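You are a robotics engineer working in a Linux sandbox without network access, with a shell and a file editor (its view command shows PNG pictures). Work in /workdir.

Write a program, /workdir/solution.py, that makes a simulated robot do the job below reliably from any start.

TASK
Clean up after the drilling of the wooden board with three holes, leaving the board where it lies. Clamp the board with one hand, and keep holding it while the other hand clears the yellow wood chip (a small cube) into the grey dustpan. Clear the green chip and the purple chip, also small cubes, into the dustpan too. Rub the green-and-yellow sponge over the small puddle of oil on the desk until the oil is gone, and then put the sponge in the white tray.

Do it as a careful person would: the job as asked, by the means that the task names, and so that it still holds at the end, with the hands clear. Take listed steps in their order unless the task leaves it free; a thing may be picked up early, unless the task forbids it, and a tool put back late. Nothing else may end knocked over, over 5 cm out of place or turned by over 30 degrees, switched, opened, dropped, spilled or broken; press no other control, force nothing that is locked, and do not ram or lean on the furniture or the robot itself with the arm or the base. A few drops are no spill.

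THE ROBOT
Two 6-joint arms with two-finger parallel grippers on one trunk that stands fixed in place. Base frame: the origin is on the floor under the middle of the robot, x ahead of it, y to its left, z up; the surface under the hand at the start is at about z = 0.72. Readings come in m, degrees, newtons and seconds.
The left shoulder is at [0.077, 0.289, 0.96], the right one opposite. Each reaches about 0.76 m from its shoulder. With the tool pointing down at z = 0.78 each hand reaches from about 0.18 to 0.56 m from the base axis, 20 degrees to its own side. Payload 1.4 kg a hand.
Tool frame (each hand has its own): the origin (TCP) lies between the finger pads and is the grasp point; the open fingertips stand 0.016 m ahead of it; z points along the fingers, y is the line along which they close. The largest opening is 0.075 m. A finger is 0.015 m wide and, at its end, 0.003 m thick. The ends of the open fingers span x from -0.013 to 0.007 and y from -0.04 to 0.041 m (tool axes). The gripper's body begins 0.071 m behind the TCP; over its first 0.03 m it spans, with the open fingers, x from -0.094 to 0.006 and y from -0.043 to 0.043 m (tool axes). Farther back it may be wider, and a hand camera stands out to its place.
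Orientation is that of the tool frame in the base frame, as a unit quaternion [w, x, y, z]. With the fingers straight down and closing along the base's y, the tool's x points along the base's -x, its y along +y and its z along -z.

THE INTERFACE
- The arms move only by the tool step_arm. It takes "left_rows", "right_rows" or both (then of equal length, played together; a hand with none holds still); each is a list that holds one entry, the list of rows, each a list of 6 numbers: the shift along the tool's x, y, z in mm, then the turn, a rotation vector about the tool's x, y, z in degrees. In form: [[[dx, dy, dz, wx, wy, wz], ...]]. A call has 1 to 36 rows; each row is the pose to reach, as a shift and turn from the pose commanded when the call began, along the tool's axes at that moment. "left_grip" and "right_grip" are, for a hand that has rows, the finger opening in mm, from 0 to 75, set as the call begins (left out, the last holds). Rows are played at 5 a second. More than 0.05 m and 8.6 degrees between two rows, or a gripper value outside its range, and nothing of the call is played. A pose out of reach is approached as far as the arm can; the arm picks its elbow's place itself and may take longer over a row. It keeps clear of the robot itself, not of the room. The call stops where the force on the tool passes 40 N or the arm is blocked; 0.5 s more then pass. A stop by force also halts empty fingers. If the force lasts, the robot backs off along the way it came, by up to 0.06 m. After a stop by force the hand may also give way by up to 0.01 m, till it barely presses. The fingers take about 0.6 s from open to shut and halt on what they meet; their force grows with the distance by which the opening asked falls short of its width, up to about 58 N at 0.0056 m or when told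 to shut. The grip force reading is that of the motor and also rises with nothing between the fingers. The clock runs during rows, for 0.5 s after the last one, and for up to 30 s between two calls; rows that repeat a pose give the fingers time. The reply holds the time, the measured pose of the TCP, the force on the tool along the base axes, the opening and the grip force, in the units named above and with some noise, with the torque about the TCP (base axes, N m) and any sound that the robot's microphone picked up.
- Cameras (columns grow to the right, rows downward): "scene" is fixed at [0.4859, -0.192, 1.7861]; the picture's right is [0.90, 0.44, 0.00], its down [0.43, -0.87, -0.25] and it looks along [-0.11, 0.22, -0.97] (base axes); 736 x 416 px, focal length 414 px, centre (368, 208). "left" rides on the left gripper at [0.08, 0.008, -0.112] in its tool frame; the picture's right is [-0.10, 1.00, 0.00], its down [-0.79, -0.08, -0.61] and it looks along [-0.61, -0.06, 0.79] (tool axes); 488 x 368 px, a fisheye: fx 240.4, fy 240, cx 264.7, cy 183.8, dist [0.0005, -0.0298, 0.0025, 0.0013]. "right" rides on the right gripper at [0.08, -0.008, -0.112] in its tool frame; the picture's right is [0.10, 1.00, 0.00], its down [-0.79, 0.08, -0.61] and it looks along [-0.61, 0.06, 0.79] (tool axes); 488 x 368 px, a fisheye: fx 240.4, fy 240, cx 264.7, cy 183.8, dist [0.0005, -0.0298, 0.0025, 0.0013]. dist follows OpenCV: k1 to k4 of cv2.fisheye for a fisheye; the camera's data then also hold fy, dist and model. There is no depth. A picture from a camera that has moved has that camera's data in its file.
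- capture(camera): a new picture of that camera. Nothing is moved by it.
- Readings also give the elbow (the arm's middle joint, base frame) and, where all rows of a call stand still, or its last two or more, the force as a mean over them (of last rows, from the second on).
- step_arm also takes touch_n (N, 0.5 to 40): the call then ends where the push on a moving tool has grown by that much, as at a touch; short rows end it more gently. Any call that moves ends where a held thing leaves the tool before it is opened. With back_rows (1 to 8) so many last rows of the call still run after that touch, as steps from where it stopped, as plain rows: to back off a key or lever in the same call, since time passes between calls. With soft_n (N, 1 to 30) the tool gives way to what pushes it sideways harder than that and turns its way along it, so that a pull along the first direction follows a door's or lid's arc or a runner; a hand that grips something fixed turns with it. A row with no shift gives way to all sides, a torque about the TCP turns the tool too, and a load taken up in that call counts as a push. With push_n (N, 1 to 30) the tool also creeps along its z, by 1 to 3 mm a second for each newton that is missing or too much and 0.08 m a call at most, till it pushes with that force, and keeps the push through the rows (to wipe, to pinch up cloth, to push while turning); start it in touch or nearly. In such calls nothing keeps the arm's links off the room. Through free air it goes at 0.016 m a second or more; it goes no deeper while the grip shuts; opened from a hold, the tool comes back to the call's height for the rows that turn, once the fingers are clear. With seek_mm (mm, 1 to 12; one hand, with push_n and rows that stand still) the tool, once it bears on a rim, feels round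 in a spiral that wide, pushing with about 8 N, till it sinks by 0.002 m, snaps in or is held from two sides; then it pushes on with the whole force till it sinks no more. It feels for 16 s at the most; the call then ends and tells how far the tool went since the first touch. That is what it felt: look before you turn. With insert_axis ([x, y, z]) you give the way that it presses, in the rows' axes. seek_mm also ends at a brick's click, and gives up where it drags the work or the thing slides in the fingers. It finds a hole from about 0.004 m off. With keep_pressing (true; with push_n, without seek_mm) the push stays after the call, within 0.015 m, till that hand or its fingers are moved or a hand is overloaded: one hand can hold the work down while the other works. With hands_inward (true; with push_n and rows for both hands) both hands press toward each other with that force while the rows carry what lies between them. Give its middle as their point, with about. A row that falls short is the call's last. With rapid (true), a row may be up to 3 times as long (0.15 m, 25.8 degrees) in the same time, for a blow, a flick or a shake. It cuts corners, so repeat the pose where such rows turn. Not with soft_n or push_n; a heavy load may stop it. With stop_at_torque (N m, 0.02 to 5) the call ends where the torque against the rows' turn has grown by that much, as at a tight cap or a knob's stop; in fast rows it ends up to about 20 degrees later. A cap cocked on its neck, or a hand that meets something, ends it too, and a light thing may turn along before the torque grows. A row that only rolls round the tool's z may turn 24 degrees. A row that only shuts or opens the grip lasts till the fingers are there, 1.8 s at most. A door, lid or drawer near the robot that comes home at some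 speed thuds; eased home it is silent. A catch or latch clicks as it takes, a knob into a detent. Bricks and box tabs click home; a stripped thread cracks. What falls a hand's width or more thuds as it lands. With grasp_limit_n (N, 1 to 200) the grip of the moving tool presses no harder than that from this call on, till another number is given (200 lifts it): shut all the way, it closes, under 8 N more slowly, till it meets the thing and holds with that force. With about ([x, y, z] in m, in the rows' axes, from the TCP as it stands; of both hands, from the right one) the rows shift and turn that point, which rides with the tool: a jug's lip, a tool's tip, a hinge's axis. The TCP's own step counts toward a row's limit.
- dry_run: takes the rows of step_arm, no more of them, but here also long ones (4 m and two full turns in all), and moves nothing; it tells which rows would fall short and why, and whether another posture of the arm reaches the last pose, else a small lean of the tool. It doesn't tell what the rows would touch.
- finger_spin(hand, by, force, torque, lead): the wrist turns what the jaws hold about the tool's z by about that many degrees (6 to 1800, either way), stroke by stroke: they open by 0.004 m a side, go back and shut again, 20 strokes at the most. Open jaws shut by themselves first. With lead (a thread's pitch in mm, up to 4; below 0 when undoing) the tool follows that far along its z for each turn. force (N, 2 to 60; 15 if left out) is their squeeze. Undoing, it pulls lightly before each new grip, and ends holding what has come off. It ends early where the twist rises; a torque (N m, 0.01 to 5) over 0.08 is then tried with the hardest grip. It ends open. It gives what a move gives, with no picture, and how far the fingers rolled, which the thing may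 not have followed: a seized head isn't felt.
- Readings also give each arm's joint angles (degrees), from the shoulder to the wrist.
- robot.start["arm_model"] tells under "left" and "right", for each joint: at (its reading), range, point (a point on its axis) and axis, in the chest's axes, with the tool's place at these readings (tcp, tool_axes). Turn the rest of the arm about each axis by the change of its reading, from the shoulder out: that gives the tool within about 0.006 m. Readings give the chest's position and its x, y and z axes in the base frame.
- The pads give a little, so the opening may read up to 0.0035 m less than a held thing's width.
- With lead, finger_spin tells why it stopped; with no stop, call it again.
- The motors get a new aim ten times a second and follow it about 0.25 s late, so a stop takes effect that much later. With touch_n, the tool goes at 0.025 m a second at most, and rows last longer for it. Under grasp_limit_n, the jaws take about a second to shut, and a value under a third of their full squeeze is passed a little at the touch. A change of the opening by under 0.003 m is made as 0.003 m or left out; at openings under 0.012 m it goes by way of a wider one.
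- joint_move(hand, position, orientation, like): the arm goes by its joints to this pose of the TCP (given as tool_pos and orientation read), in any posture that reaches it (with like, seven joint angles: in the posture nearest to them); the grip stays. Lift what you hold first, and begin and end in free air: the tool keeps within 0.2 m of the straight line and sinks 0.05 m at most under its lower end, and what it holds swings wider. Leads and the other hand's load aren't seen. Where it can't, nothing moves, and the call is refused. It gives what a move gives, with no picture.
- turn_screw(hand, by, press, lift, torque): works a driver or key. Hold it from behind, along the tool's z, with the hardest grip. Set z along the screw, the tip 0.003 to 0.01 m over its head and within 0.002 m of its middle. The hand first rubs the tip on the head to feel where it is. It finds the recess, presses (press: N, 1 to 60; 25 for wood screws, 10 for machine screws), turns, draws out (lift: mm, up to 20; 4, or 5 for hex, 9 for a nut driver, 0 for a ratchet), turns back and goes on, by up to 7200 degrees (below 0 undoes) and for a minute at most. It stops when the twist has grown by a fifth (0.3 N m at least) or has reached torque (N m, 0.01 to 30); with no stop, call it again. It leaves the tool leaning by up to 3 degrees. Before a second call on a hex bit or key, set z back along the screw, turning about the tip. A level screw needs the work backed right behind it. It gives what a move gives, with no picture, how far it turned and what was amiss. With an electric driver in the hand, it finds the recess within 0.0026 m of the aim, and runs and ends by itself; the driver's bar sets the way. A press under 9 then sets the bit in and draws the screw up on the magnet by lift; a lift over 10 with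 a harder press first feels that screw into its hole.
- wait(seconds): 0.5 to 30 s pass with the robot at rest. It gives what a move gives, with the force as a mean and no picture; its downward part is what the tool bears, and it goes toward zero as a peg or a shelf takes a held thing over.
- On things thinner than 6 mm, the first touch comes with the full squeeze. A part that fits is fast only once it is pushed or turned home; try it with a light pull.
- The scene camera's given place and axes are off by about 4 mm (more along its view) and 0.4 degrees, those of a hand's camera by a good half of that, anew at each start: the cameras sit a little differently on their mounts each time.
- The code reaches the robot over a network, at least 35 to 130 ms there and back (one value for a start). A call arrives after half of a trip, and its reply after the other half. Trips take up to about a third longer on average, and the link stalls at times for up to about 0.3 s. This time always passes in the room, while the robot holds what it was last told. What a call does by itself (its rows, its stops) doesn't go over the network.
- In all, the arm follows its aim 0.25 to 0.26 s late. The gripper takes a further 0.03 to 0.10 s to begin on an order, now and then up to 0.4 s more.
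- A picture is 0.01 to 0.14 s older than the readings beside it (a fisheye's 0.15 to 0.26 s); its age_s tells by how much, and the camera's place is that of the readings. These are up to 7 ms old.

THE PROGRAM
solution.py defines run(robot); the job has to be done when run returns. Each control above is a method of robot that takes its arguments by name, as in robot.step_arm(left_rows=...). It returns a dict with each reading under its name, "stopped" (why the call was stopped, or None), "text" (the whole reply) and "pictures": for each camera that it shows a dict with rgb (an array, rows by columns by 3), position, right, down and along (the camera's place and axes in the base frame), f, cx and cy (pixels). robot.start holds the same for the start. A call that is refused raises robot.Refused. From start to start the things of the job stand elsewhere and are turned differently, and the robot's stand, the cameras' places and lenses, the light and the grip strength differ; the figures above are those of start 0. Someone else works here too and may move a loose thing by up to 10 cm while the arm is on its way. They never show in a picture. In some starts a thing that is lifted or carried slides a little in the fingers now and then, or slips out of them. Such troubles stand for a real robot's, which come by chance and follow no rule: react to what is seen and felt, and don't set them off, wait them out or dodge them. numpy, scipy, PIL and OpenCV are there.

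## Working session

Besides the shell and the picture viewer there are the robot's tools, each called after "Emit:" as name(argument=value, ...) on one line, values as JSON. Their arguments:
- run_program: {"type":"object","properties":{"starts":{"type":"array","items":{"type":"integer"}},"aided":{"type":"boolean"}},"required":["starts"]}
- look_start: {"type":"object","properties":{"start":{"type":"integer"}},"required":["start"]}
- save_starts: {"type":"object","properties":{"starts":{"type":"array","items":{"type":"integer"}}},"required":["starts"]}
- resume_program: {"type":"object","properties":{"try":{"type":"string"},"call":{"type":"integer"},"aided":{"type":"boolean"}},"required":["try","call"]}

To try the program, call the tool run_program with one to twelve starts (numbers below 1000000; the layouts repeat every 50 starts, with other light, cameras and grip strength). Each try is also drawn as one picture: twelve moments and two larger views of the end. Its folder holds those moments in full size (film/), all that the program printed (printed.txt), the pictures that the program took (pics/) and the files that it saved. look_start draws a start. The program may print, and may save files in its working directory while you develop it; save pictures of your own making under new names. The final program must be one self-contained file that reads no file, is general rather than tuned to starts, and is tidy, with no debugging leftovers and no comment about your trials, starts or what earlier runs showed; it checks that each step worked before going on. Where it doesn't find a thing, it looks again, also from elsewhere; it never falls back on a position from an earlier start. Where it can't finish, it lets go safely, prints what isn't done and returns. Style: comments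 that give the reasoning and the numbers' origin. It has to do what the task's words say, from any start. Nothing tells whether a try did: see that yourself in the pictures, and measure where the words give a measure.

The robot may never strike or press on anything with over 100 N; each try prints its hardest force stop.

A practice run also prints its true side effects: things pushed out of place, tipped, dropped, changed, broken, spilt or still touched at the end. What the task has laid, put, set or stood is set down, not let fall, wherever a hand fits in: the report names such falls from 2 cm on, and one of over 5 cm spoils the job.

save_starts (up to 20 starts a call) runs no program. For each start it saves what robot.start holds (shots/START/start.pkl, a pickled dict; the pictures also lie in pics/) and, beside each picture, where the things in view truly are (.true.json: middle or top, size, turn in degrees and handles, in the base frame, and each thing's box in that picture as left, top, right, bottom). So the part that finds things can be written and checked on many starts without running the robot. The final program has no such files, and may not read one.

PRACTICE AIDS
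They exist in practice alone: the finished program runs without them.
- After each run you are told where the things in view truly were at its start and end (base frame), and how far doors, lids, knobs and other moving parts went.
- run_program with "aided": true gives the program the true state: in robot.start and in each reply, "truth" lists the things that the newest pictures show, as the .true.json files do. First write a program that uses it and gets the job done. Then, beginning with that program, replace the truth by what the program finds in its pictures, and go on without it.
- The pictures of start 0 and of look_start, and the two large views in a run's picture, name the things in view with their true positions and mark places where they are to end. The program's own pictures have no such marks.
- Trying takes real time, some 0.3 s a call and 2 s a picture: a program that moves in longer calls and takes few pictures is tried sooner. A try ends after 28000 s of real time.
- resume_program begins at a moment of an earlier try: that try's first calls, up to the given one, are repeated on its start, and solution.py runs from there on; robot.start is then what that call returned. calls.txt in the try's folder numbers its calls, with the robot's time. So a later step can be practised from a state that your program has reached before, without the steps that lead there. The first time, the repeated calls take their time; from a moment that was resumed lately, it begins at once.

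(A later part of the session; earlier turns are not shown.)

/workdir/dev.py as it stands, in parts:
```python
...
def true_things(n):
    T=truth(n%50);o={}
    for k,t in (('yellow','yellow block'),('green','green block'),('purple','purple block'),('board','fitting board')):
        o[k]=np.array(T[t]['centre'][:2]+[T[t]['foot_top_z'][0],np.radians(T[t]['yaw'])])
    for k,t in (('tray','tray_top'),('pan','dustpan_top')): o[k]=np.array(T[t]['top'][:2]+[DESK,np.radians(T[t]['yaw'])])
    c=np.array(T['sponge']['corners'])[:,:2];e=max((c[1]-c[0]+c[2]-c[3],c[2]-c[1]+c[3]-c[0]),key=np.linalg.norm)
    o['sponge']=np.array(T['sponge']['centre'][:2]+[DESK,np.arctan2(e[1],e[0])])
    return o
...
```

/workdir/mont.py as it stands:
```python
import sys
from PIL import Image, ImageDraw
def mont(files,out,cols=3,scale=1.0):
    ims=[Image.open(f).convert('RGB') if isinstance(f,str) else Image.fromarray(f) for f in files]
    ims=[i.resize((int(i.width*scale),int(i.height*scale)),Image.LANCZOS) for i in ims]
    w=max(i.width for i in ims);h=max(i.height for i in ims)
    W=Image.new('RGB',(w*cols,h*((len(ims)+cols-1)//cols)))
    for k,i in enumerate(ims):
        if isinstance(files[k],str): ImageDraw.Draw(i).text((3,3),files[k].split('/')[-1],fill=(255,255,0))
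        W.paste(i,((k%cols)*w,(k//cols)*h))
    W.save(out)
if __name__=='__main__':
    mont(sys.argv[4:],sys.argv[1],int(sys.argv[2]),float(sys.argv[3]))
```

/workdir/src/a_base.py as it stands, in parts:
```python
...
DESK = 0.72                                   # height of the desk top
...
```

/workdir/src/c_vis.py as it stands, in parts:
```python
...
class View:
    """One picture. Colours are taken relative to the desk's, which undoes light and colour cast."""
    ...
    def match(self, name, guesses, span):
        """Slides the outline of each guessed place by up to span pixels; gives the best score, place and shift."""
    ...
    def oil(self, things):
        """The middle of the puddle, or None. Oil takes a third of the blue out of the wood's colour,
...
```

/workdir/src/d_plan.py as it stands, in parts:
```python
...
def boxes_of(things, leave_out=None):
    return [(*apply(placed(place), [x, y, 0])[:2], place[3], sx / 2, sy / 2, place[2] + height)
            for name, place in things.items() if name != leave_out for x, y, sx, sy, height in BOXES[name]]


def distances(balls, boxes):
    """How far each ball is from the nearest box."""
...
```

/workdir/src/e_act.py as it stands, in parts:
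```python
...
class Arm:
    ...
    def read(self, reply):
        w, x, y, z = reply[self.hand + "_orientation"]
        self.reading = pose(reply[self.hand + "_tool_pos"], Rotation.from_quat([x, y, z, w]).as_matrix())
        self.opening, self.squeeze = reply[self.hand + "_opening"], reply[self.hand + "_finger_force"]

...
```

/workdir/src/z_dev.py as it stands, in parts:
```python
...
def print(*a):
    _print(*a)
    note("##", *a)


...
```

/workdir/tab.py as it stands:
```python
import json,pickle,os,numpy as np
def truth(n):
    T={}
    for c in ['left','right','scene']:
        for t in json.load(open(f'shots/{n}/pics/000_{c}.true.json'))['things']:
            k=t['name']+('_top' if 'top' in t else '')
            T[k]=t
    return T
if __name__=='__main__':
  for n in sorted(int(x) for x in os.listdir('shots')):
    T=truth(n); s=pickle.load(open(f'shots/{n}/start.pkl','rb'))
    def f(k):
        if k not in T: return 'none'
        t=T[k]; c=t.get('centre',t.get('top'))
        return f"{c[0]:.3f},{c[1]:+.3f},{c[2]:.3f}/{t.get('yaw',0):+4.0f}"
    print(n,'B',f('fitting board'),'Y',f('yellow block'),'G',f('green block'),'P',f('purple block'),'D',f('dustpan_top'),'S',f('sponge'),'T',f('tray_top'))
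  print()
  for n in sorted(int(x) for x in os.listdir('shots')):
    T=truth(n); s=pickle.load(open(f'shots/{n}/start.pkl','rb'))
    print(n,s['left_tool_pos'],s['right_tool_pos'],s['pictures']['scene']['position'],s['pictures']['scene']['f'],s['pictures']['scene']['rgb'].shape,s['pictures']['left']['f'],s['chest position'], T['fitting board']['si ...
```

Emit:
run_program(starts=[1123,1124,1125,1126,1127,1128,1129,1130])

```text
start 1123: the program ran to its end; ended at 249 s after 132 calls; force stops 0; side effects: none; picture: runs/057_start1123/film.png
truly, at the start (base frame, m): fitting board middle [0.505, -0.07, 0.733], turned 89.0 degrees; yellow block middle [0.575, -0.072, 0.761], turned 134.0 degrees; dustpan top [0.381, 0.282, 0.725], turned 179.0 degrees; green block middle [0.297, 0.095, 0.735], turned 179.0 degrees; purple block middle [0.564, 0.054, 0.735], turned -9.0 degrees; sponge middle [0.452, -0.317, 0.736]; tray top [0.301, -0.288, 0.724], turned 100.0 degrees; sorting tray middle [0.301, -0.288, 0.736], turned 100.0 degrees; dustpan middle [0.419, 0.282, 0.752], turned 179.0 degrees; eraser middle [0.7, -0.05, 0.726], turned 180.0 degrees
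truly, at the end (base frame, m): fitting board middle [0.505, -0.071, 0.733], turned 88.0 degrees; yellow block middle [0.372, 0.283, 0.739], turned 151.0 degrees; dustpan top [0.38, 0.282, 0.725], turned 179.0 degrees; green block middle [0.376, 0.226, 0.739], turned -178.0 degrees; purple block middle [0.381, 0.36, 0.739], turned -75.0 degrees; sponge middle [0.302, -0.284, 0.74]; tray top [0.301, -0.288, 0.724], turned 100.0 degrees; sorting tray middle [0.301, -0.288, 0.736], turned 100.0 degrees; dustpan middle [0.418, 0.281, 0.752], turned 179.0 degrees; ream of paper middle [0.57, 0.57, 0.746], turned 170.0 degrees
truly, parts that move: top black filing cabinet drawer slides from 0 (shut) to 415 (open) mm: 0 at the start, 0 to 0 on the way, 0 at the end
The job is done.

start 1124: the program ran to its end; ended at 279 s after 150 calls; force stops 0; side effects: none; picture: runs/057_start1124/film.png
truly, at the start (base frame, m): fitting board middle [0.561, -0.039, 0.733], turned -147.0 degrees; yellow block middle [0.523, 0.02, 0.761], turned -102.0 degrees; dustpan top [0.531, 0.263, 0.725], turned -1.0 degrees; green block middle [0.394, 0.01, 0.735], turned -162.0 degrees; purple block middle [0.676, 0.02, 0.735], turned 33.0 degrees; sponge middle [0.625, -0.292, 0.736]; tray top [0.447, -0.286, 0.724], turned 159.0 degrees; sorting tray middle [0.447, -0.286, 0.736], turned 159.0 degrees; dustpan middle [0.493, 0.264, 0.752], turned -1.0 degrees
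truly, at the end (base frame, m): fitting board middle [0.56, -0.038, 0.733], turned -147.0 degrees; yellow block middle [0.532, 0.262, 0.739], turned -59.0 degrees; dustpan top [0.531, 0.263, 0.725], turned -1.0 degrees; green block middle [0.531, 0.205, 0.739], turned 179.0 degrees; purple block middle [0.528, 0.335, 0.739], turned -28.0 degrees; sponge middle [0.453, -0.281, 0.74]; tray top [0.448, -0.286, 0.724], turned 159.0 degrees; sorting tray middle [0.448, -0.286, 0.736], turned 159.0 degrees; dustpan middle [0.493, 0.263, 0.752], turned -1.0 degrees; ream of paper middle [0.62, 0.57, 0.746], turned 170.0 degrees
truly, parts that move: top black filing cabinet drawer slides from 0 (shut) to 415 (open) mm: 0 at the start, 0 to 0 on the way, 0 at the end
Setback: the left hand doesn't get to the purple
The job is done.

start 1125: the program ran to its end; ended at 517 s after 264 calls; force stops 0; side effects: none; picture: runs/057_start1125/film.png
truly, at the start (base frame, m): fitting board middle [0.647, -0.16, 0.733], turned -84.0 degrees; yellow block middle [0.577, -0.168, 0.761], turned -39.0 degrees; dustpan top [0.589, 0.166, 0.725], turned -1.0 degrees; green block middle [0.4, -0.009, 0.735], turned -158.0 degrees; purple block middle [0.664, -0.04, 0.735], turned 88.0 degrees; sponge middle [0.653, -0.314, 0.736]; tray top [0.417, -0.279, 0.724], turned -80.0 degrees; sorting tray middle [0.417, -0.279, 0.736], turned -80.0 degrees; dustpan middle [0.551, 0.167, 0.752], turned -1.0 degrees
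truly, at the end (base frame, m): fitting board middle [0.647, -0.16, 0.733], turned -84.0 degrees; yellow block middle [0.585, 0.166, 0.739], turned -28.0 degrees; dustpan top [0.587, 0.165, 0.725], turned -1.0 degrees; green block middle [0.587, 0.235, 0.739], turned -150.0 degrees; purple block middle [0.583, 0.098, 0.739], turned 33.0 degrees; sponge middle [0.417, -0.276, 0.74]; tray top [0.417, -0.279, 0.724], turned -80.0 degrees; sorting tray middle [0.417, -0.279, 0.736], turned -80.0 degrees
truly, parts that move: top black filing cabinet drawer slides from 0 (shut) to 415 (open) mm: 0 at the start, 0 to 0 on the way, 0 at the end
Setback: as the right hand sees the board, it can't get there this way
Setback: the right hand doesn't see the sponge
The job is done.

start 1126: the program ran to its end; ended at 254 s after 135 calls; force stops 0; side effects: none; picture: runs/057_start1126/film.png
truly, at the start (base frame, m): fitting board middle [0.544, -0.066, 0.733], turned 98.0 degrees; yellow block middle [0.613, -0.056, 0.761], turned 143.0 degrees; dustpan top [0.589, 0.227, 0.725], turned -25.0 degrees; green block middle [0.359, 0.027, 0.735], turned -175.0 degrees; purple block middle [0.596, 0.026, 0.735], turned -103.0 degrees; sponge middle [0.517, -0.215, 0.736]; tray top [0.376, -0.238, 0.724], turned 103.0 degrees; sorting tray middle [0.376, -0.238, 0.736], turned 103.0 degrees; dustpan middle [0.555, 0.243, 0.752], turned -25.0 degrees
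truly, at the end (base frame, m): fitting board middle [0.545, -0.067, 0.733], turned 98.0 degrees; yellow block middle [0.59, 0.228, 0.739], turned -179.0 degrees; dustpan top [0.591, 0.228, 0.725], turned -25.0 degrees; green block middle [0.558, 0.17, 0.739], turned -60.0 degrees; purple block middle [0.599, 0.282, 0.739], turned -27.0 degrees; sponge middle [0.385, -0.245, 0.74]; tray top [0.376, -0.238, 0.724], turned 103.0 degrees; USB cable middle [0.311, 0.66, 0.722]; USB cable connector middle [0.316, 0.67, 0.723], turned 0.0 degrees; sorting tray middle [0.376, -0.238, 0.736], turned 103.0 degrees; USB cable connector middle [0.257, 0.718, 0.723], turned 180.0 degrees; ream of paper middle [0.62, 0.57, 0.746], turned 170.0 degrees
The job is done.

start 1127: the program ran to its end; ended at 348 s after 187 calls; force stops 0; side effects: none; picture: runs/057_start1127/film.png
truly, at the start (base frame, m): fitting board middle [0.613, -0.053, 0.733], turned -91.0 degrees; yellow block middle [0.543, -0.052, 0.761], turned -46.0 degrees; dustpan top [0.518, 0.274, 0.725], turned 7.0 degrees; green block middle [0.43, 0.057, 0.735], turned -43.0 degrees; purple block middle [0.741, 0.079, 0.735], turned -41.0 degrees; sponge middle [0.612, -0.142, 0.736]; tray top [0.45, -0.214, 0.724], turned 70.0 degrees; sorting tray middle [0.45, -0.214, 0.736], turned 70.0 degrees; dustpan middle [0.481, 0.27, 0.752], turned 7.0 degrees
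truly, at the end (base frame, m): fitting board middle [0.612, -0.054, 0.733], turned -93.0 degrees; yellow block middle [0.519, 0.275, 0.739], turned -16.0 degrees; dustpan top [0.52, 0.274, 0.725], turned 7.0 degrees; green block middle [0.512, 0.343, 0.739], turned 180.0 degrees; purple block middle [0.528, 0.206, 0.739], turned -74.0 degrees; sponge middle [0.454, -0.207, 0.74]; tray top [0.45, -0.214, 0.724], turned 70.0 degrees; USB cable middle [0.361, 0.71, 0.722]; USB cable connector middle [0.366, 0.719, 0.723], turned 0.0 degrees; USB cable connector middle [0.307, 0.768, 0.723], turned 180.0 degrees; sorting tray middle [0.45, -0.214, 0.736], turned 70.0 degrees; dustpan middle [0.482, 0.27, 0.752], turned 7.0 degrees
truly, parts that move: top black filing cabinet drawer slides from 0 (shut) to 415 (open) mm: 0 at the start, 0 to 0 on the way, 0 at the end
Setback: as the left hand sees the yellow, it can't get there this way
Setback: as the left hand sees the purple, it can't get there this way
The job is done.

start 1128: the program ran to its end; ended at 252 s after 134 calls; force stops 0; side effects: none; picture: runs/057_start1128/film.png
truly, at the start (base frame, m): fitting board middle [0.474, -0.056, 0.733], turned -12.0 degrees; yellow block middle [0.459, -0.125, 0.761], turned 33.0 degrees; dustpan top [0.574, 0.212, 0.725], turned 179.0 degrees; green block middle [0.27, -0.011, 0.735], turned 127.0 degrees; purple block middle [0.631, -0.056, 0.735], turned 32.0 degrees; sponge middle [0.53, -0.239, 0.736]; tray top [0.313, -0.243, 0.724], turned 74.0 degrees; sorting tray middle [0.313, -0.243, 0.736], turned 74.0 degrees; dustpan middle [0.612, 0.211, 0.752], turned 179.0 degrees
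truly, at the end (base frame, m): fitting board middle [0.474, -0.056, 0.733], turned -12.0 degrees; yellow block middle [0.57, 0.212, 0.739], turned 13.0 degrees; dustpan top [0.575, 0.21, 0.725], turned 179.0 degrees; green block middle [0.563, 0.144, 0.739], turned -89.0 degrees; purple block middle [0.572, 0.277, 0.739], turned 89.0 degrees; sponge middle [0.319, -0.239, 0.74]; tray top [0.313, -0.243, 0.724], turned 74.0 degrees; sorting tray middle [0.313, -0.243, 0.736], turned 74.0 degrees; ream of paper middle [0.62, 0.57, 0.746], turned 170.0 degrees
truly, parts that move: top black filing cabinet drawer slides from 0 (shut) to 415 (open) mm: 0 at the start, 0 to 0 on the way, 0 at the end
The job is done.

start 1129: the program ran to its end; ended at 263 s after 143 calls; force stops 0; side effects: none; picture: runs/057_start1129/film.png
truly, at the start (base frame, m): fitting board middle [0.519, 0.033, 0.733], turned 95.0 degrees; yellow block middle [0.589, 0.039, 0.761], turned 140.0 degrees; dustpan top [0.511, 0.278, 0.725], turned -12.0 degrees; green block middle [0.335, 0.068, 0.735], turned -56.0 degrees; purple block middle [0.547, -0.058, 0.735], turned -63.0 degrees; sponge middle [0.608, -0.197, 0.736]; tray top [0.344, -0.243, 0.724], turned -175.0 degrees; sorting tray middle [0.344, -0.243, 0.736], turned -175.0 degrees; USB cable middle [0.311, 0.71, 0.722]; USB cable connector middle [0.316, 0.72, 0.723], turned 0.0 degrees; dustpan middle [0.474, 0.286, 0.752], turned -12.0 degrees; USB cable connector middle [0.257, 0.768, 0.723], turned 180.0 degrees
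truly, at the end (base frame, m): fitting board middle [0.529, 0.025, 0.733], turned 101.0 degrees; yellow block middle [0.516, 0.281, 0.739], turned 105.0 degrees; dustpan top [0.521, 0.279, 0.725], turned -12.0 degrees; green block middle [0.537, 0.346, 0.739], turned -89.0 degrees; purple block middle [0.506, 0.225, 0.739], turned -75.0 degrees; sponge middle [0.34, -0.247, 0.74]; tray top [0.344, -0.243, 0.724], turned -175.0 degrees; sorting tray middle [0.344, -0.243, 0.736], turned -175.0 degrees; dustpan middle [0.484, 0.287, 0.752], turned -12.0 degrees; ream of paper middle [0.62, 0.62, 0.746], turned 170.0 degrees
truly, parts that move: top black filing cabinet drawer slides from 0 (shut) to 415 (open) mm: 0 at the start, 0 to 0 on the way, 0 at the end
The job is done.

start 1130: the program ran to its end; ended at 337 s after 182 calls; force stops 0; side effects: none; picture: runs/057_start1130/film.png
truly, at the start (base frame, m): fitting board middle [0.531, -0.065, 0.733], turned 2.0 degrees; yellow block middle [0.534, -0.135, 0.761], turned 47.0 degrees; dustpan top [0.68, 0.29, 0.725], turned 176.0 degrees; green block middle [0.369, 0.004, 0.735], turned 62.0 degrees; purple block middle [0.687, -0.106, 0.735], turned -129.0 degrees; sponge middle [0.633, -0.295, 0.736]; tray top [0.462, -0.288, 0.724], turned 107.0 degrees; sorting tray middle [0.462, -0.288, 0.736], turned 107.0 degrees
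truly, at the end (base frame, m): fitting board middle [0.531, -0.065, 0.733], turned 2.0 degrees; yellow block middle [0.661, 0.289, 0.739], turned 76.0 degrees; dustpan top [0.682, 0.29, 0.725], turned 176.0 degrees; green block middle [0.683, 0.355, 0.739], turned -179.0 degrees; purple block middle [0.655, 0.223, 0.739], turned -89.0 degrees; sponge middle [0.46, -0.289, 0.74]; tray top [0.462, -0.288, 0.724], turned 107.0 degrees; USB cable middle [0.361, 0.66, 0.722]; sorting tray middle [0.462, -0.288, 0.736], turned 107.0 degrees
truly, parts that move: top black filing cabinet drawer slides from 0 (shut) to 415 (open) mm: 0 at the start, 0 to 0 on the way, 0 at the end
The job is done.
```

```bash
cd /workdir; for d in runs/057_*; do echo $d $(grep -h CENTRED $d/log.txt | head -1 | awk '{print "aside",$NF}') $(grep -h CENTRED $d/log.txt | awk '{print substr($2,1,3), "("$3,$4,$5")",$6";"}'); done; grep -n -A12 "CENTRED board" runs/057_start1129/log.txt | head -60
```

```text
runs/057_start1123 aside -0.3 boa (-0.8 -0.8 -0.6) 1.00; yel (-1.1 1.0 0.0) 1.00; gre (0.7 -1.0 0.4) 0.99; pur (-3.2 -1.9 1.7) 1.00; spo (0.9 -2.2 0.6) 0.63;
runs/057_start1124 aside 0.7 boa (0.2 -1.1 0.8) 1.00; yel (-0.7 0.1 -1.6) 1.00; gre (0.7 2.7 0.8) 0.95; pur (-1.8 1.0 -2.6) 1.00; spo (0.9 -2.3 2.6) 0.78;
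runs/057_start1125 aside -1.0 yel (0.0 -0.2 -0.2) 0.99; gre (1.4 1.6 0.1) 1.00; pur (3.9 -0.2 -2.4) 1.00; pur (1.2 1.3 0.4) 1.00; spo (4.3 1.3 -3.9) 0.46; spo (4.0 -2.7 -5.0) 0.85;
runs/057_start1126 aside -0.7 boa (-0.5 1.3 0.4) 1.00; yel (3.0 0.3 -2.0) 1.00; gre (4.8 0.2 -1.2) 0.98; pur (4.9 1.1 -2.6) 1.00; spo (1.4 1.5 1.0) 1.00;
runs/057_start1127 aside -1.7 boa (7.1 3.5 -5.5) 0.38; boa (-1.8 0.2 -0.3) 1.00; yel (-2.8 -2.4 -2.1) 0.91; gre (1.3 1.5 1.8) 0.98; pur (1.9 0.4 1.7) 1.00; pur (-2.2 -0.2 2.0) 1.00; spo (0.4 0.7 2.1) 1.00;
runs/057_start1128 aside -0.3 boa (1.5 0.0 -2.9) 0.70; yel (-1.1 0.5 0.3) 0.93; gre (1.0 -0.8 -2.3) 0.68; pur (-0.8 -0.5 0.3) 1.00; spo (-0.4 0.0 -2.1) 1.00;
runs/057_start1129 aside 1.2 boa (-1.0 -1.1 -0.2) 1.00; yel (-1.2 -1.5 -0.2) 1.00; gre (-1.8 -1.2 3.9) 1.00; pur (-3.5 -0.8 7.7) 0.78; spo (1.4 -0.8 2.8) 0.83; spo (-0.1 -1.1 -3.5) 1.00;
runs/057_start1130 aside 0.6 boa (-0.0 0.3 1.0) 0.87; yel (1.8 2.8 0.2) 1.00; gre (3.8 1.9 0.5) 1.00; pur (0.0 -2.2 1.9) 1.00; pur (3.4 0.5 4.4) 1.00; spo (1.7 3.6 -3.2) 0.63;
17:CENTRED board -1.0 -1.1 -0.2 1.00 aside 1.2
18-  [12] 22.0 r n1 at [0.427 0.016 0.751]  F [-1.  0.  1.] o 17.1 g 16.5 ['grasp_limit_n'] 
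19-plan left yellow 1.4 0.1s pick 0.5 [0.583 0.045 0.77 ] h-40 l30 c0 partner 0.0 [0.427 0.016 0.751] h+96 l41 c-7 gap 54
20-  [14] 28.9 l n27 at [0.563 0.058 0.861] e [-2.4 -1.7  1.4] 0.4 F [-7.  3. -0.] o 59.9 g 0.1  
21-  [15] capture left
22-sight yellow [ 6.4 -6.2  0. ] -2.8 dz 5.4 tilt [-0.8  0.3] share 1.00
23-  [16] 30.9 l n5 at [0.582 0.047 0.818] e [-0.8  1.6 -1.6] 0.4 F [-5.  2.  1.] o 59.9 g 0.1  
24-  [17] 32.0 l n2 at [0.585 0.044 0.797] e [ 1.8 -0.9  1.9] 0.3 F [ 7. -2.  1.] o 59.9 g 0.1  
25-  [18] capture left
26-sight yellow [-0.7 -1.1  0. ] -0.1 dz -1.9 tilt [-0.6  0.1] share 1.00
27-  [19] 34.0 l n5 at [0.584 0.046 0.769] e [ 0.4  0.9 -0.8] 0.4 F [-7.  3.  1.] o 59.9 g 0.0  
28-arrived yellow error [-6.  7.  4.]
29-  [20] capture left
```

```bash
cd /workdir; grep -n "survey\|plan\|put\|DRAWN\|##" runs/057_start1129/log.txt | cut -c1-260; sed -n '/plan left purple/,/survey/p' runs/057_start1129/log.txt | cut -c1-150
```

```text
4:survey boa(0.520 0.033 0.720 95) pan(0.511 0.279 0.720 348) tra(0.344 -0.243 0.720 5) spo(0.609 -0.197 0.720 96) yel(0.590 0.039 0.746 50) gre(0.335 0.069 0.720 34) pur(0.548 -0.058 0.720 29) unseen set() oil [ 0.34919629 -0.02884989] clutter 2
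5:plan left yellow 1.7 2.2s pick 0.5 [0.582 0.045 0.769] h-40 l35 c0 partner 1.1 [0.428 0.016 0.751] h+95 l40 c-10 gap 61
19:plan left yellow 1.4 0.1s pick 0.5 [0.583 0.045 0.77 ] h-40 l30 c0 partner 0.0 [0.427 0.016 0.751] h+96 l41 c-7 gap 54
34:put left yellow
47:survey boa(0.520 0.033 0.720 95) pan(0.521 0.279 0.720 348) tra(0.344 -0.243 0.720 5) spo(0.609 -0.197 0.720 96) gre(0.335 0.069 0.720 35) pur(0.548 -0.058 0.720 29) yel(0.516 0.282 0.725 -75) unseen {'board', 'purple', 'tray'} oil [ 0.34919629 -0.02884989]
51:plan left green 0.8 0.1s pick 0.6 [0.332 0.073 0.74 ] h-55 l25 c0 partner 0.0 [ 0.269 -0.462  0.988] h-20 l-0 c0 gap 351
67:put left green
80:survey boa(0.521 0.033 0.720 95) pan(0.521 0.279 0.720 348) tra(0.344 -0.243 0.720 5) spo(0.609 -0.197 0.720 96) pur(0.548 -0.058 0.720 29) yel(0.516 0.282 0.725 -76) gre(0.537 0.347 0.725 -89) unseen set() oil [ 0.34919629 -0.02884989] clutter 2
81:plan left purple 1.1 0.1s pick 0.8 [ 0.544 -0.052  0.738] h-61 l40 c0 partner 0.0 [ 0.27  -0.463  0.989] h-20 l0 c-0 gap 404
96:put left purple
109:survey boa(0.521 0.033 0.720 95) pan(0.521 0.279 0.720 348) tra(0.344 -0.243 0.720 5) spo(0.609 -0.197 0.720 96) yel(0.516 0.282 0.725 -76) gre(0.537 0.347 0.725 -88) pur(0.506 0.226 0.725 -75) unseen set() oil [ 0.34919629 -0.02884989] clutter 2
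110:plan right sponge 5.0 0.7s pick 5.0 [ 0.589 -0.168  0.744] h-39 l35 c0 partner 0.0 [0.262 0.469 0.982] h+20 l-0 c0 gap 477
111:plan left sponge inf 0.0s None None
130:DRAWN sponge [0.065 0.189 0.   ]
134:survey boa(0.521 0.033 0.720 95) pan(0.521 0.279 0.720 348) tra(0.344 -0.243 0.720 5) yel(0.516 0.282 0.725 -76) gre(0.537 0.347 0.725 -89) pur(0.506 0.226 0.725 -74) spo(0.578 -0.208 0.720 76) unseen set() oil [ 0.34919629 -0.02884989] clutter 2
135:plan right sponge 1.4 0.1s pick 0.0 [ 0.576 -0.215  0.747] h+76 l25 c0 partner 0.0 [0.263 0.475 0.982] h+20 l-0 c0 gap 523
161:survey boa(0.521 0.033 0.720 95) pan(0.521 0.279 0.720 348) tra(0.344 -0.243 0.720 5) yel(0.516 0.282 0.725 -75) gre(0.537 0.347 0.725 -88) pur(0.506 0.226 0.725 -74) unseen {'sponge', 'board', 'tray'} oil [ 0.34919629 -0.02884989] clutter 2
171:survey boa(0.521 0.033 0.720 95) pan(0.521 0.279 0.720 348) tra(0.344 -0.243 0.720 5) yel(0.516 0.282 0.725 -76) gre(0.537 0.347 0.725 -89) pur(0.506 0.226 0.725 -74) unseen {'sponge', 'board', 'tray'} oil [ 0.34919629 -0.02884989] clutter 2
173:put right sponge
188:survey boa(0.531 0.026 0.720 101) pan(0.521 0.279 0.720 348) tra(0.344 -0.243 0.720 5) yel(0.516 0.282 0.725 -77) gre(0.537 0.347 0.725 -88) pur(0.506 0.226 0.725 -74) spo(0.340 -0.247 0.724 5) unseen set() oil [ 0.34919629 -0.02884989] clutter 2
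189:## The job is done.
plan left purple 1.1 0.1s pick 0.8 [ 0.544 -0.052  0.738] h-61 l40 c0 partner 0.0 [ 0.27  -0.463  0.989] h-20 l0 c-0 gap 404
  [62] 111.5 l n30 at [ 0.523 -0.022  0.826] e [-5.   1.1 -2.3] 0.6 F [-3.  2.  0.] o 60.5 g 0.1  
  [63] capture left
sight purple [ 3.2 -6.3  0. ] -4.8 dz -0.0 tilt [-0.9  0.6] share 1.00
  [64] 113.5 l n5 at [ 0.547 -0.052  0.791] e [ 2.4 -0.4  3.1] 0.5 F [-0.  1.  1.] o 60.5 g 0.1  
  [65] 114.9 l n3 at [ 0.545 -0.052  0.764] e [-0.3  0.1  0.6] 0.2 F [ 2. -1.  3.] o 60.5 g 0.1  
  [66] capture left
sight purple [-0.9 -0.4  0. ] 0.3 dz -1.8 tilt [-0.3  1.3] share 1.00
  [67] 116.6 l n4 at [ 0.545 -0.053  0.741] e [ 0.5 -1.3  2.5] 0.2 F [-3.  2.  3.] o 60.5 g 0.0  
arrived purple error [-5. 10.  2.]
  [68] capture left
sight purple [ 3.2 -8.3  0. ] 8.5 dz 0.8 tilt [-1.1 -0.2] share 0.78
CENTRED purple -3.5 -0.8 7.7 0.78 aside 0.2
  [70] 119.8 l n1 at [ 0.547 -0.054  0.741]  F [-11.   7.   5.] o 29.4 g 27.4 ['grasp_limit_n'] 
  [71] 121.3 l n4 at [ 0.545 -0.05   0.787] e [ 0.4  2.  -1.8] 0.5 F [ 3. -3. -1.] o 29.4 g 26.8  
put left purple
  [72] 125.7 l n17 at [0.506 0.223 0.818] e [0.  1.8 0.9] 0.5 F [ 0. -1.  2.] o 29.4 g 27.0  
  [73] capture left
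sight pan [7.4 1.6 0. ] -2.8 dz -1.5 tilt [-1.5  0.6] share 0.47
  [74] 127.5 l n2 at [0.501 0.221 0.815] e [-2.1 -1.1 -2.1] 0.5 F [-5.  1.  0.] o 29.4 g 27.3  
  [75] 129.2 l n5 at [0.503 0.221 0.756] e [ 0.8 -1.   0.8] 0.5 F [1. 0. 2.] o 29.4 g 27.1  
  [76] 131.7 l n9 at [0.504 0.221 0.744]  F [-2.  0.  5.] o 29.4 g 27.6 ['push_n'] 
  [78] 133.7 l n1 at [0.506 0.221 0.744]  F [-0.  1.  2.] o 50.4 g 0.0 ['grasp_limit_n'] 
  [79] 136.0 l n7 at [0.503 0.222 0.811] e [ 0.3  0.7 -5.7] 0.5 F [-0.  0. -2.] o 50.4 g 0.0  
  [80] capture left
sight purple [-1.6  3.5  0. ] -3.2 dz 4.1 tilt [0.1 0.6] share 0.93
  [81] 140.5 l n18 at [0.262 0.469 0.982] e [-2.2  0.4 -1.3] 0.2 F [-0. -1. -0.] o 50.4 g 0.1  
  [82] capture scene
survey boa(0.521 0.033 0.720 95) pan(0.521 0.279 0.720 348) tra(0.344 -0.243 0.720 5) spo(0.609 -0.197 0.720 96) yel(0.516 0.282 0.725 -76) gre(0.537 
```

View /workdir/runs/057_start1129/film.png

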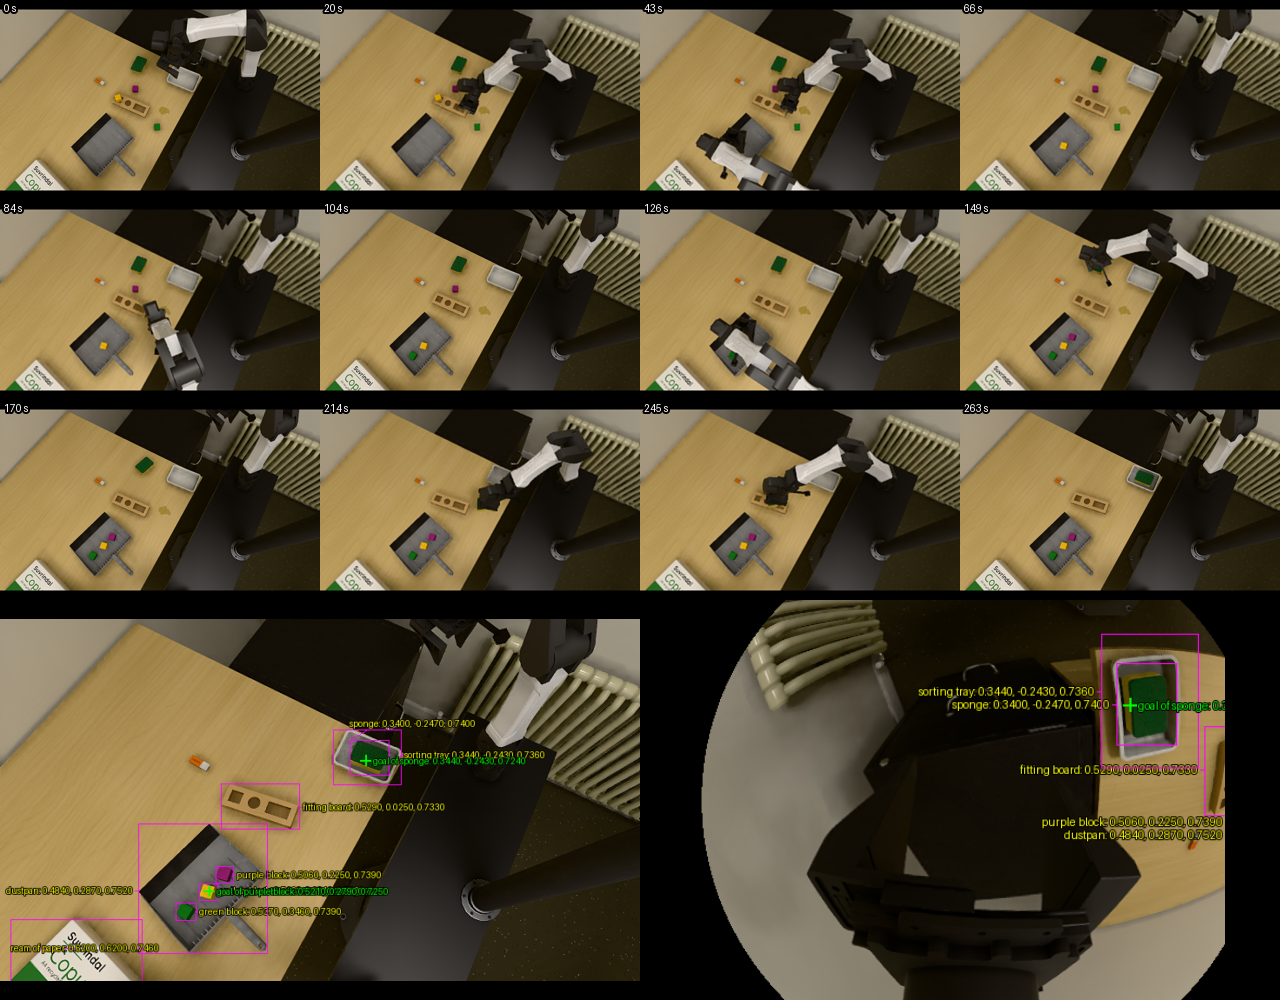

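```bash
cd /workdir; cat > t91.py <<'E'
import glob,re,sys,numpy as np
for d in sorted(sum([glob.glob(f'runs/{r}_*') for r in sys.argv[1:]],[])):
    try: L=open(d+'/log.txt').read().split('\n')
    except: continue
    last={};stage='';out=[]
    for l in L:
        m=re.match(r'plan \w+ (\w+)',l)
        if m: stage=m.group(1)
        if l.startswith('survey'):
            for k,x,y,z,a in re.findall(r'(boa|pan|tra)\((\S+) (\S+) (\S+) (\S+)\)',l):
                p=np.array([x,y,a],float)
                if k in last:
                    dd=np.hypot(*(p-last[k])[:2])*1000;da=(p[2]-last[k][2]+90)%180-90
                    if dd>5.5 or abs(da)>3.5: out.append(f'{k}@{stage} {dd:.0f}mm {da:.0f}d')
                last[k]=p
    if out: print(d[5:],out)
    globals().setdefault('n',[0])[0]+=1
print(n)
E
python3 t91.py 043 044 045 046 047 057; sed -n '/plan right sponge 1.4/,$p' runs/057_start1129/log.txt | cut -c1-170
```

```text
043_start613 ['boa@sponge 35mm 5d']
043_start622 ['boa@green 8mm -1d']
043_start627 ['pan@purple 14mm -3d', 'pan@purple 27mm 2d', 'pan@purple 8mm -2d']
046_start675 ['boa@green 6mm 0d']
047_start707 ['pan@green 9mm -2d']
047_start712 ['pan@green 8mm 0d']
057_start1129 ['pan@yellow 10mm 0d', 'boa@sponge 12mm 6d']
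[34]
plan right sponge 1.4 0.1s pick 0.0 [ 0.576 -0.215  0.747] h+76 l25 c0 partner 0.0 [0.263 0.475 0.982] h+20 l-0 c0 gap 523
  [99] 174.7 r n20 at [ 0.568 -0.227  0.834] e [-4.2  6.3 -3.2] 0.6 F [ 1. -1. -0.] o 74.8 g 0.1  
  [100] capture right
sight sponge [ 0.7 -6.4  0. ] -0.3 dz -7.4 tilt [-0.8 -2.3] share 1.00
  [101] 176.3 r n3 at [ 0.577 -0.217  0.799] e [ 0.5 -2.1  2.3] 0.5 F [-7. -1.  1.] o 74.8 g 0.0  
  [102] 177.7 r n3 at [ 0.579 -0.213  0.773] e [3.  2.1 1.7] 0.9 F [6. 0. 0.] o 74.8 g 0.0  
  [103] capture right
sight sponge [ 1. -1.  0.] 0.2 dz 2.2 tilt [-0.4 -0.9] share 1.00
  [104] 178.8 r n1 at [ 0.577 -0.215  0.771] e [ 0.4 -0.4 -1. ] 0.3 F [1. 0. 0.] o 74.8 g 0.1  
  [105] 180.6 r n5 at [ 0.573 -0.216  0.746] e [-3.7 -0.6 -1.1] 0.9 F [-3. -1.  2.] o 74.8 g 0.1  
  [106] 181.5 r n1 at [ 0.577 -0.215  0.744] e [ 0.5  0.4 -3.3] 0.3 F [-5. -0.  1.] o 74.8 g 0.1  
arrived sponge error [2. 8. 2.]
  [107] capture right
sight sponge [ 0.9 -2.1  0. ] -0.3 dz -0.1 tilt [-0.2 -0. ] share 1.00
CENTRED sponge -0.1 -1.1 -3.5 1.00 aside 1.2
  [109] 184.9 r n1 at [ 0.58  -0.215  0.746]  F [-1.  1.  1.] o 44.2 g 6.9 ['grasp_limit_n'] 
  [110] 186.6 r n5 at [ 0.575 -0.215  0.774] e [ -1.8  -0.4 -22.9] 0.7 F [-1. -0.  0.] o 44.2 g 6.4  stopped in row 4 (right hand): the held thing left the tool;
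  [111] 187.8 r n2 at [ 0.575 -0.216  0.794] e [-1.  -1.3 -3. ] 0.4 F [-2.  0. -3.] o 44.2 g 5.6  
  [112] 191.5 r n14 at [ 0.356 -0.024  0.821] e [0.2 1.3 4. ] 0.7 F [ 0. -0.  2.] o 44.2 g 6.0  
  [113] 193.3 r n5 at [ 0.355 -0.027  0.765] e [-0.8 -2.5 -1.6] 0.4 F [-0.  0.  2.] o 44.2 g 5.9  
  [114] 197.2 r n17 at [ 0.358 -0.026  0.74 ]  F [-2. -1.  6.] o 44.5 g 7.2 ['push_n'] 
  [117] 211.2 r n60 at [ 0.333 -0.049  0.741] e [ 9.8 -3.5  0.6] 2.2 F [-1. -4.  4.] o 44.2 g 6.8  
  [118] 213.2 r n6 at [ 0.326 -0.05   0.787] e [ -7.8  -1.  -24.2] 2.4 F [-0. -0.  0.] o 44.2 g 5.4  stopped in row 5 (right hand): the held thing left the tool;
  [119] 214.4 r n2 at [ 0.332 -0.05   0.81 ] e [-1.4 -1.1 -0.7] 0.6 F [ 1.  0. -2.] o 44.2 g 5.7  
  [120] 216.8 r n8 at [0.469 0.003 0.818] e [0.2 1.2 1.3] 0.6 F [1. 2. 1.] o 44.2 g 5.5  
  [121] capture scene
survey boa(0.521 0.033 0.720 95) pan(0.521 0.279 0.720 348) tra(0.344 -0.243 0.720 5) yel(0.516 0.282 0.725 -75) gre(0.537 0.347 0.725 -88) pur(0.506 0.226 0.725 -74) uns
oil 0 open 1.00 0
  [122] 219.2 r n6 at [ 0.356 -0.024  0.816] e [-0.3  0.5 -0.3] 0.5 F [ 4.  3. -1.] o 44.2 g 6.3  
  [123] 221.0 r n5 at [ 0.355 -0.025  0.769] e [-1.2 -0.5  1.9] 0.2 F [0. 0. 2.] o 44.2 g 6.2  
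  [124] 225.0 r n17 at [ 0.358 -0.023  0.741]  F [-2. -1.  4.] o 44.5 g 6.9 ['push_n'] 
  [127] 239.3 r n60 at [ 0.333 -0.046  0.741] e [ 9.7 -2.7  0.3] 2.6 F [-0. -4.  4.] o 44.2 g 6.7  
  [128] 241.2 r n6 at [ 0.324 -0.047  0.789] e [ -9.6  -1.4 -22.3] 2.5 F [0. 0. 0.] o 44.2 g 5.8  stopped in row 5 (right hand): the held thing left the tool;
  [129] 242.4 r n2 at [ 0.331 -0.047  0.81 ] e [-2.6 -1.6 -1.3] 0.2 F [ 0.  0. -2.] o 44.2 g 6.6  
  [130] 244.8 r n8 at [0.47  0.003 0.817] e [1.1 1.9 0.2] 0.2 F [-3. -2.  1.] o 44.2 g 5.5  
  [131] capture scene
survey boa(0.521 0.033 0.720 95) pan(0.521 0.279 0.720 348) tra(0.344 -0.243 0.720 5) yel(0.516 0.282 0.725 -76) gre(0.537 0.347 0.725 -89) pur(0.506 0.226 0.725 -74) uns
oil 0 open 1.00 0
put right sponge
  [132] 248.0 r n10 at [ 0.328 -0.144  0.819] e [-0.1  0.  -1.3] 0.3 F [ 3.  3. -1.] o 44.2 g 5.8  
  [133] capture right
sight tray [-11.3  -1.7   0. ] 1.4 dz 2.0 tilt [-0.8 -2.1] share 1.00
  [134] 250.2 r n6 at [ 0.339 -0.244  0.823] e [ 1.7 -0.6  2.2] 0.3 F [0. 0. 2.] o 44.2 g 6.2  
  [135] capture right
sight tray [8.4 5.6 0. ] -1.2 dz 3.4 tilt [ 0.1 -1.8] share 0.48
  [136] 252.4 r n6 at [ 0.335 -0.244  0.759] e [-2.3 -0.4  0.1] 0.3 F [0. 1. 2.] o 44.2 g 5.9  
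  [137] 254.8 r n9 at [ 0.337 -0.243  0.748]  F [-0.  0.  4.] o 44.2 g 6.6 ['push_n'] 
  [139] 256.9 r n1 at [ 0.335 -0.244  0.745]  F [0. 0. 1.] o 75.0 g 0.0 ['grasp_limit_n'] 
  [140] 259.1 r n7 at [ 0.335 -0.245  0.821] e [-1.8 -0.9  0.4] 0.2 F [ 0.  0. -2.] o 75.0 g 0.1  
  [141] capture right
sight sponge [0.7 1.6 0. ] 0.5 dz 1.3 tilt [-0.6 -2.8] share 0.83
  [142] 262.6 r n13 at [ 0.284 -0.46   0.985] e [ 3.2  2.8 -0.1] 0.2 F [-5.  4. -2.] o 75.0 g 0.1  
  [143] capture scene
survey boa(0.531 0.026 0.720 101) pan(0.521 0.279 0.720 348) tra(0.344 -0.243 0.720 5) yel(0.516 0.282 0.725 -77) gre(0.537 0.347 0.725 -88) pur(0.506 0.226 0.725 -74) sp
## The job is done.
```

```bash
cd /workdir; cat > t92.py <<'E'
for f in ('a_base','b_arm','c_vis','d_plan'): exec(open(f'src/{f}.py').read())
exec(open('dev.py').read())
out=[]
for n in range(50):
    S=pickle.load(open(f'shots/{n}/start.pkl','rb'));th=true_things(n)
    v=View(S['pictures']['scene']);p=v.oil(th)
    if p is None: out.append((n,None));continue
    d={k:distances(np.array([[*p,DESK+.005,0]]),boxes_of({k:th[k]}))[0] for k in ('board','pan','tray')}
    k=min(d,key=d.get);out.append((n,k,round(1000*d[k])))
print(sorted([o for o in out if o[1]],key=lambda o:o[2]),[o for o in out if not o[1]])
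E
python3 t92.py
```

```text
[(9, 'tray', 59), (48, 'tray', 66), (15, 'tray', 68), (26, 'tray', 73), (29, 'board', 73), (7, 'board', 78), (44, 'tray', 78), (14, 'tray', 79), (16, 'tray', 79), (28, 'tray', 82), (32, 'board', 83), (12, 'tray', 84), (18, 'board', 84), (21, 'tray', 84), (5, 'tray', 85), (10, 'board', 85), (36, 'board', 86), (38, 'board', 86), (27, 'tray', 87), (46, 'board', 88), (1, 'tray', 92), (31, 'board', 93), (42, 'board', 93), (34, 'board', 94), (11, 'board', 96), (40, 'board', 96), (2, 'board', 97), (6, 'tray', 97), (41, 'board', 98), (0, 'board', 99), (3, 'board', 99), (4, 'board', 99), (8, 'tray', 99), (30, 'board', 100), (20, 'board', 101), (22, 'tray', 101), (23, 'board', 102), (37, 'tray', 103), (19, 'tray', 107), (13, 'board', 112), (47, 'tray', 113), (24, 'tray', 119), (43, 'tray', 145)] [(17, None), (25, None), (33, None), (35, None), (39, None), (45, None), (49, None)]
```

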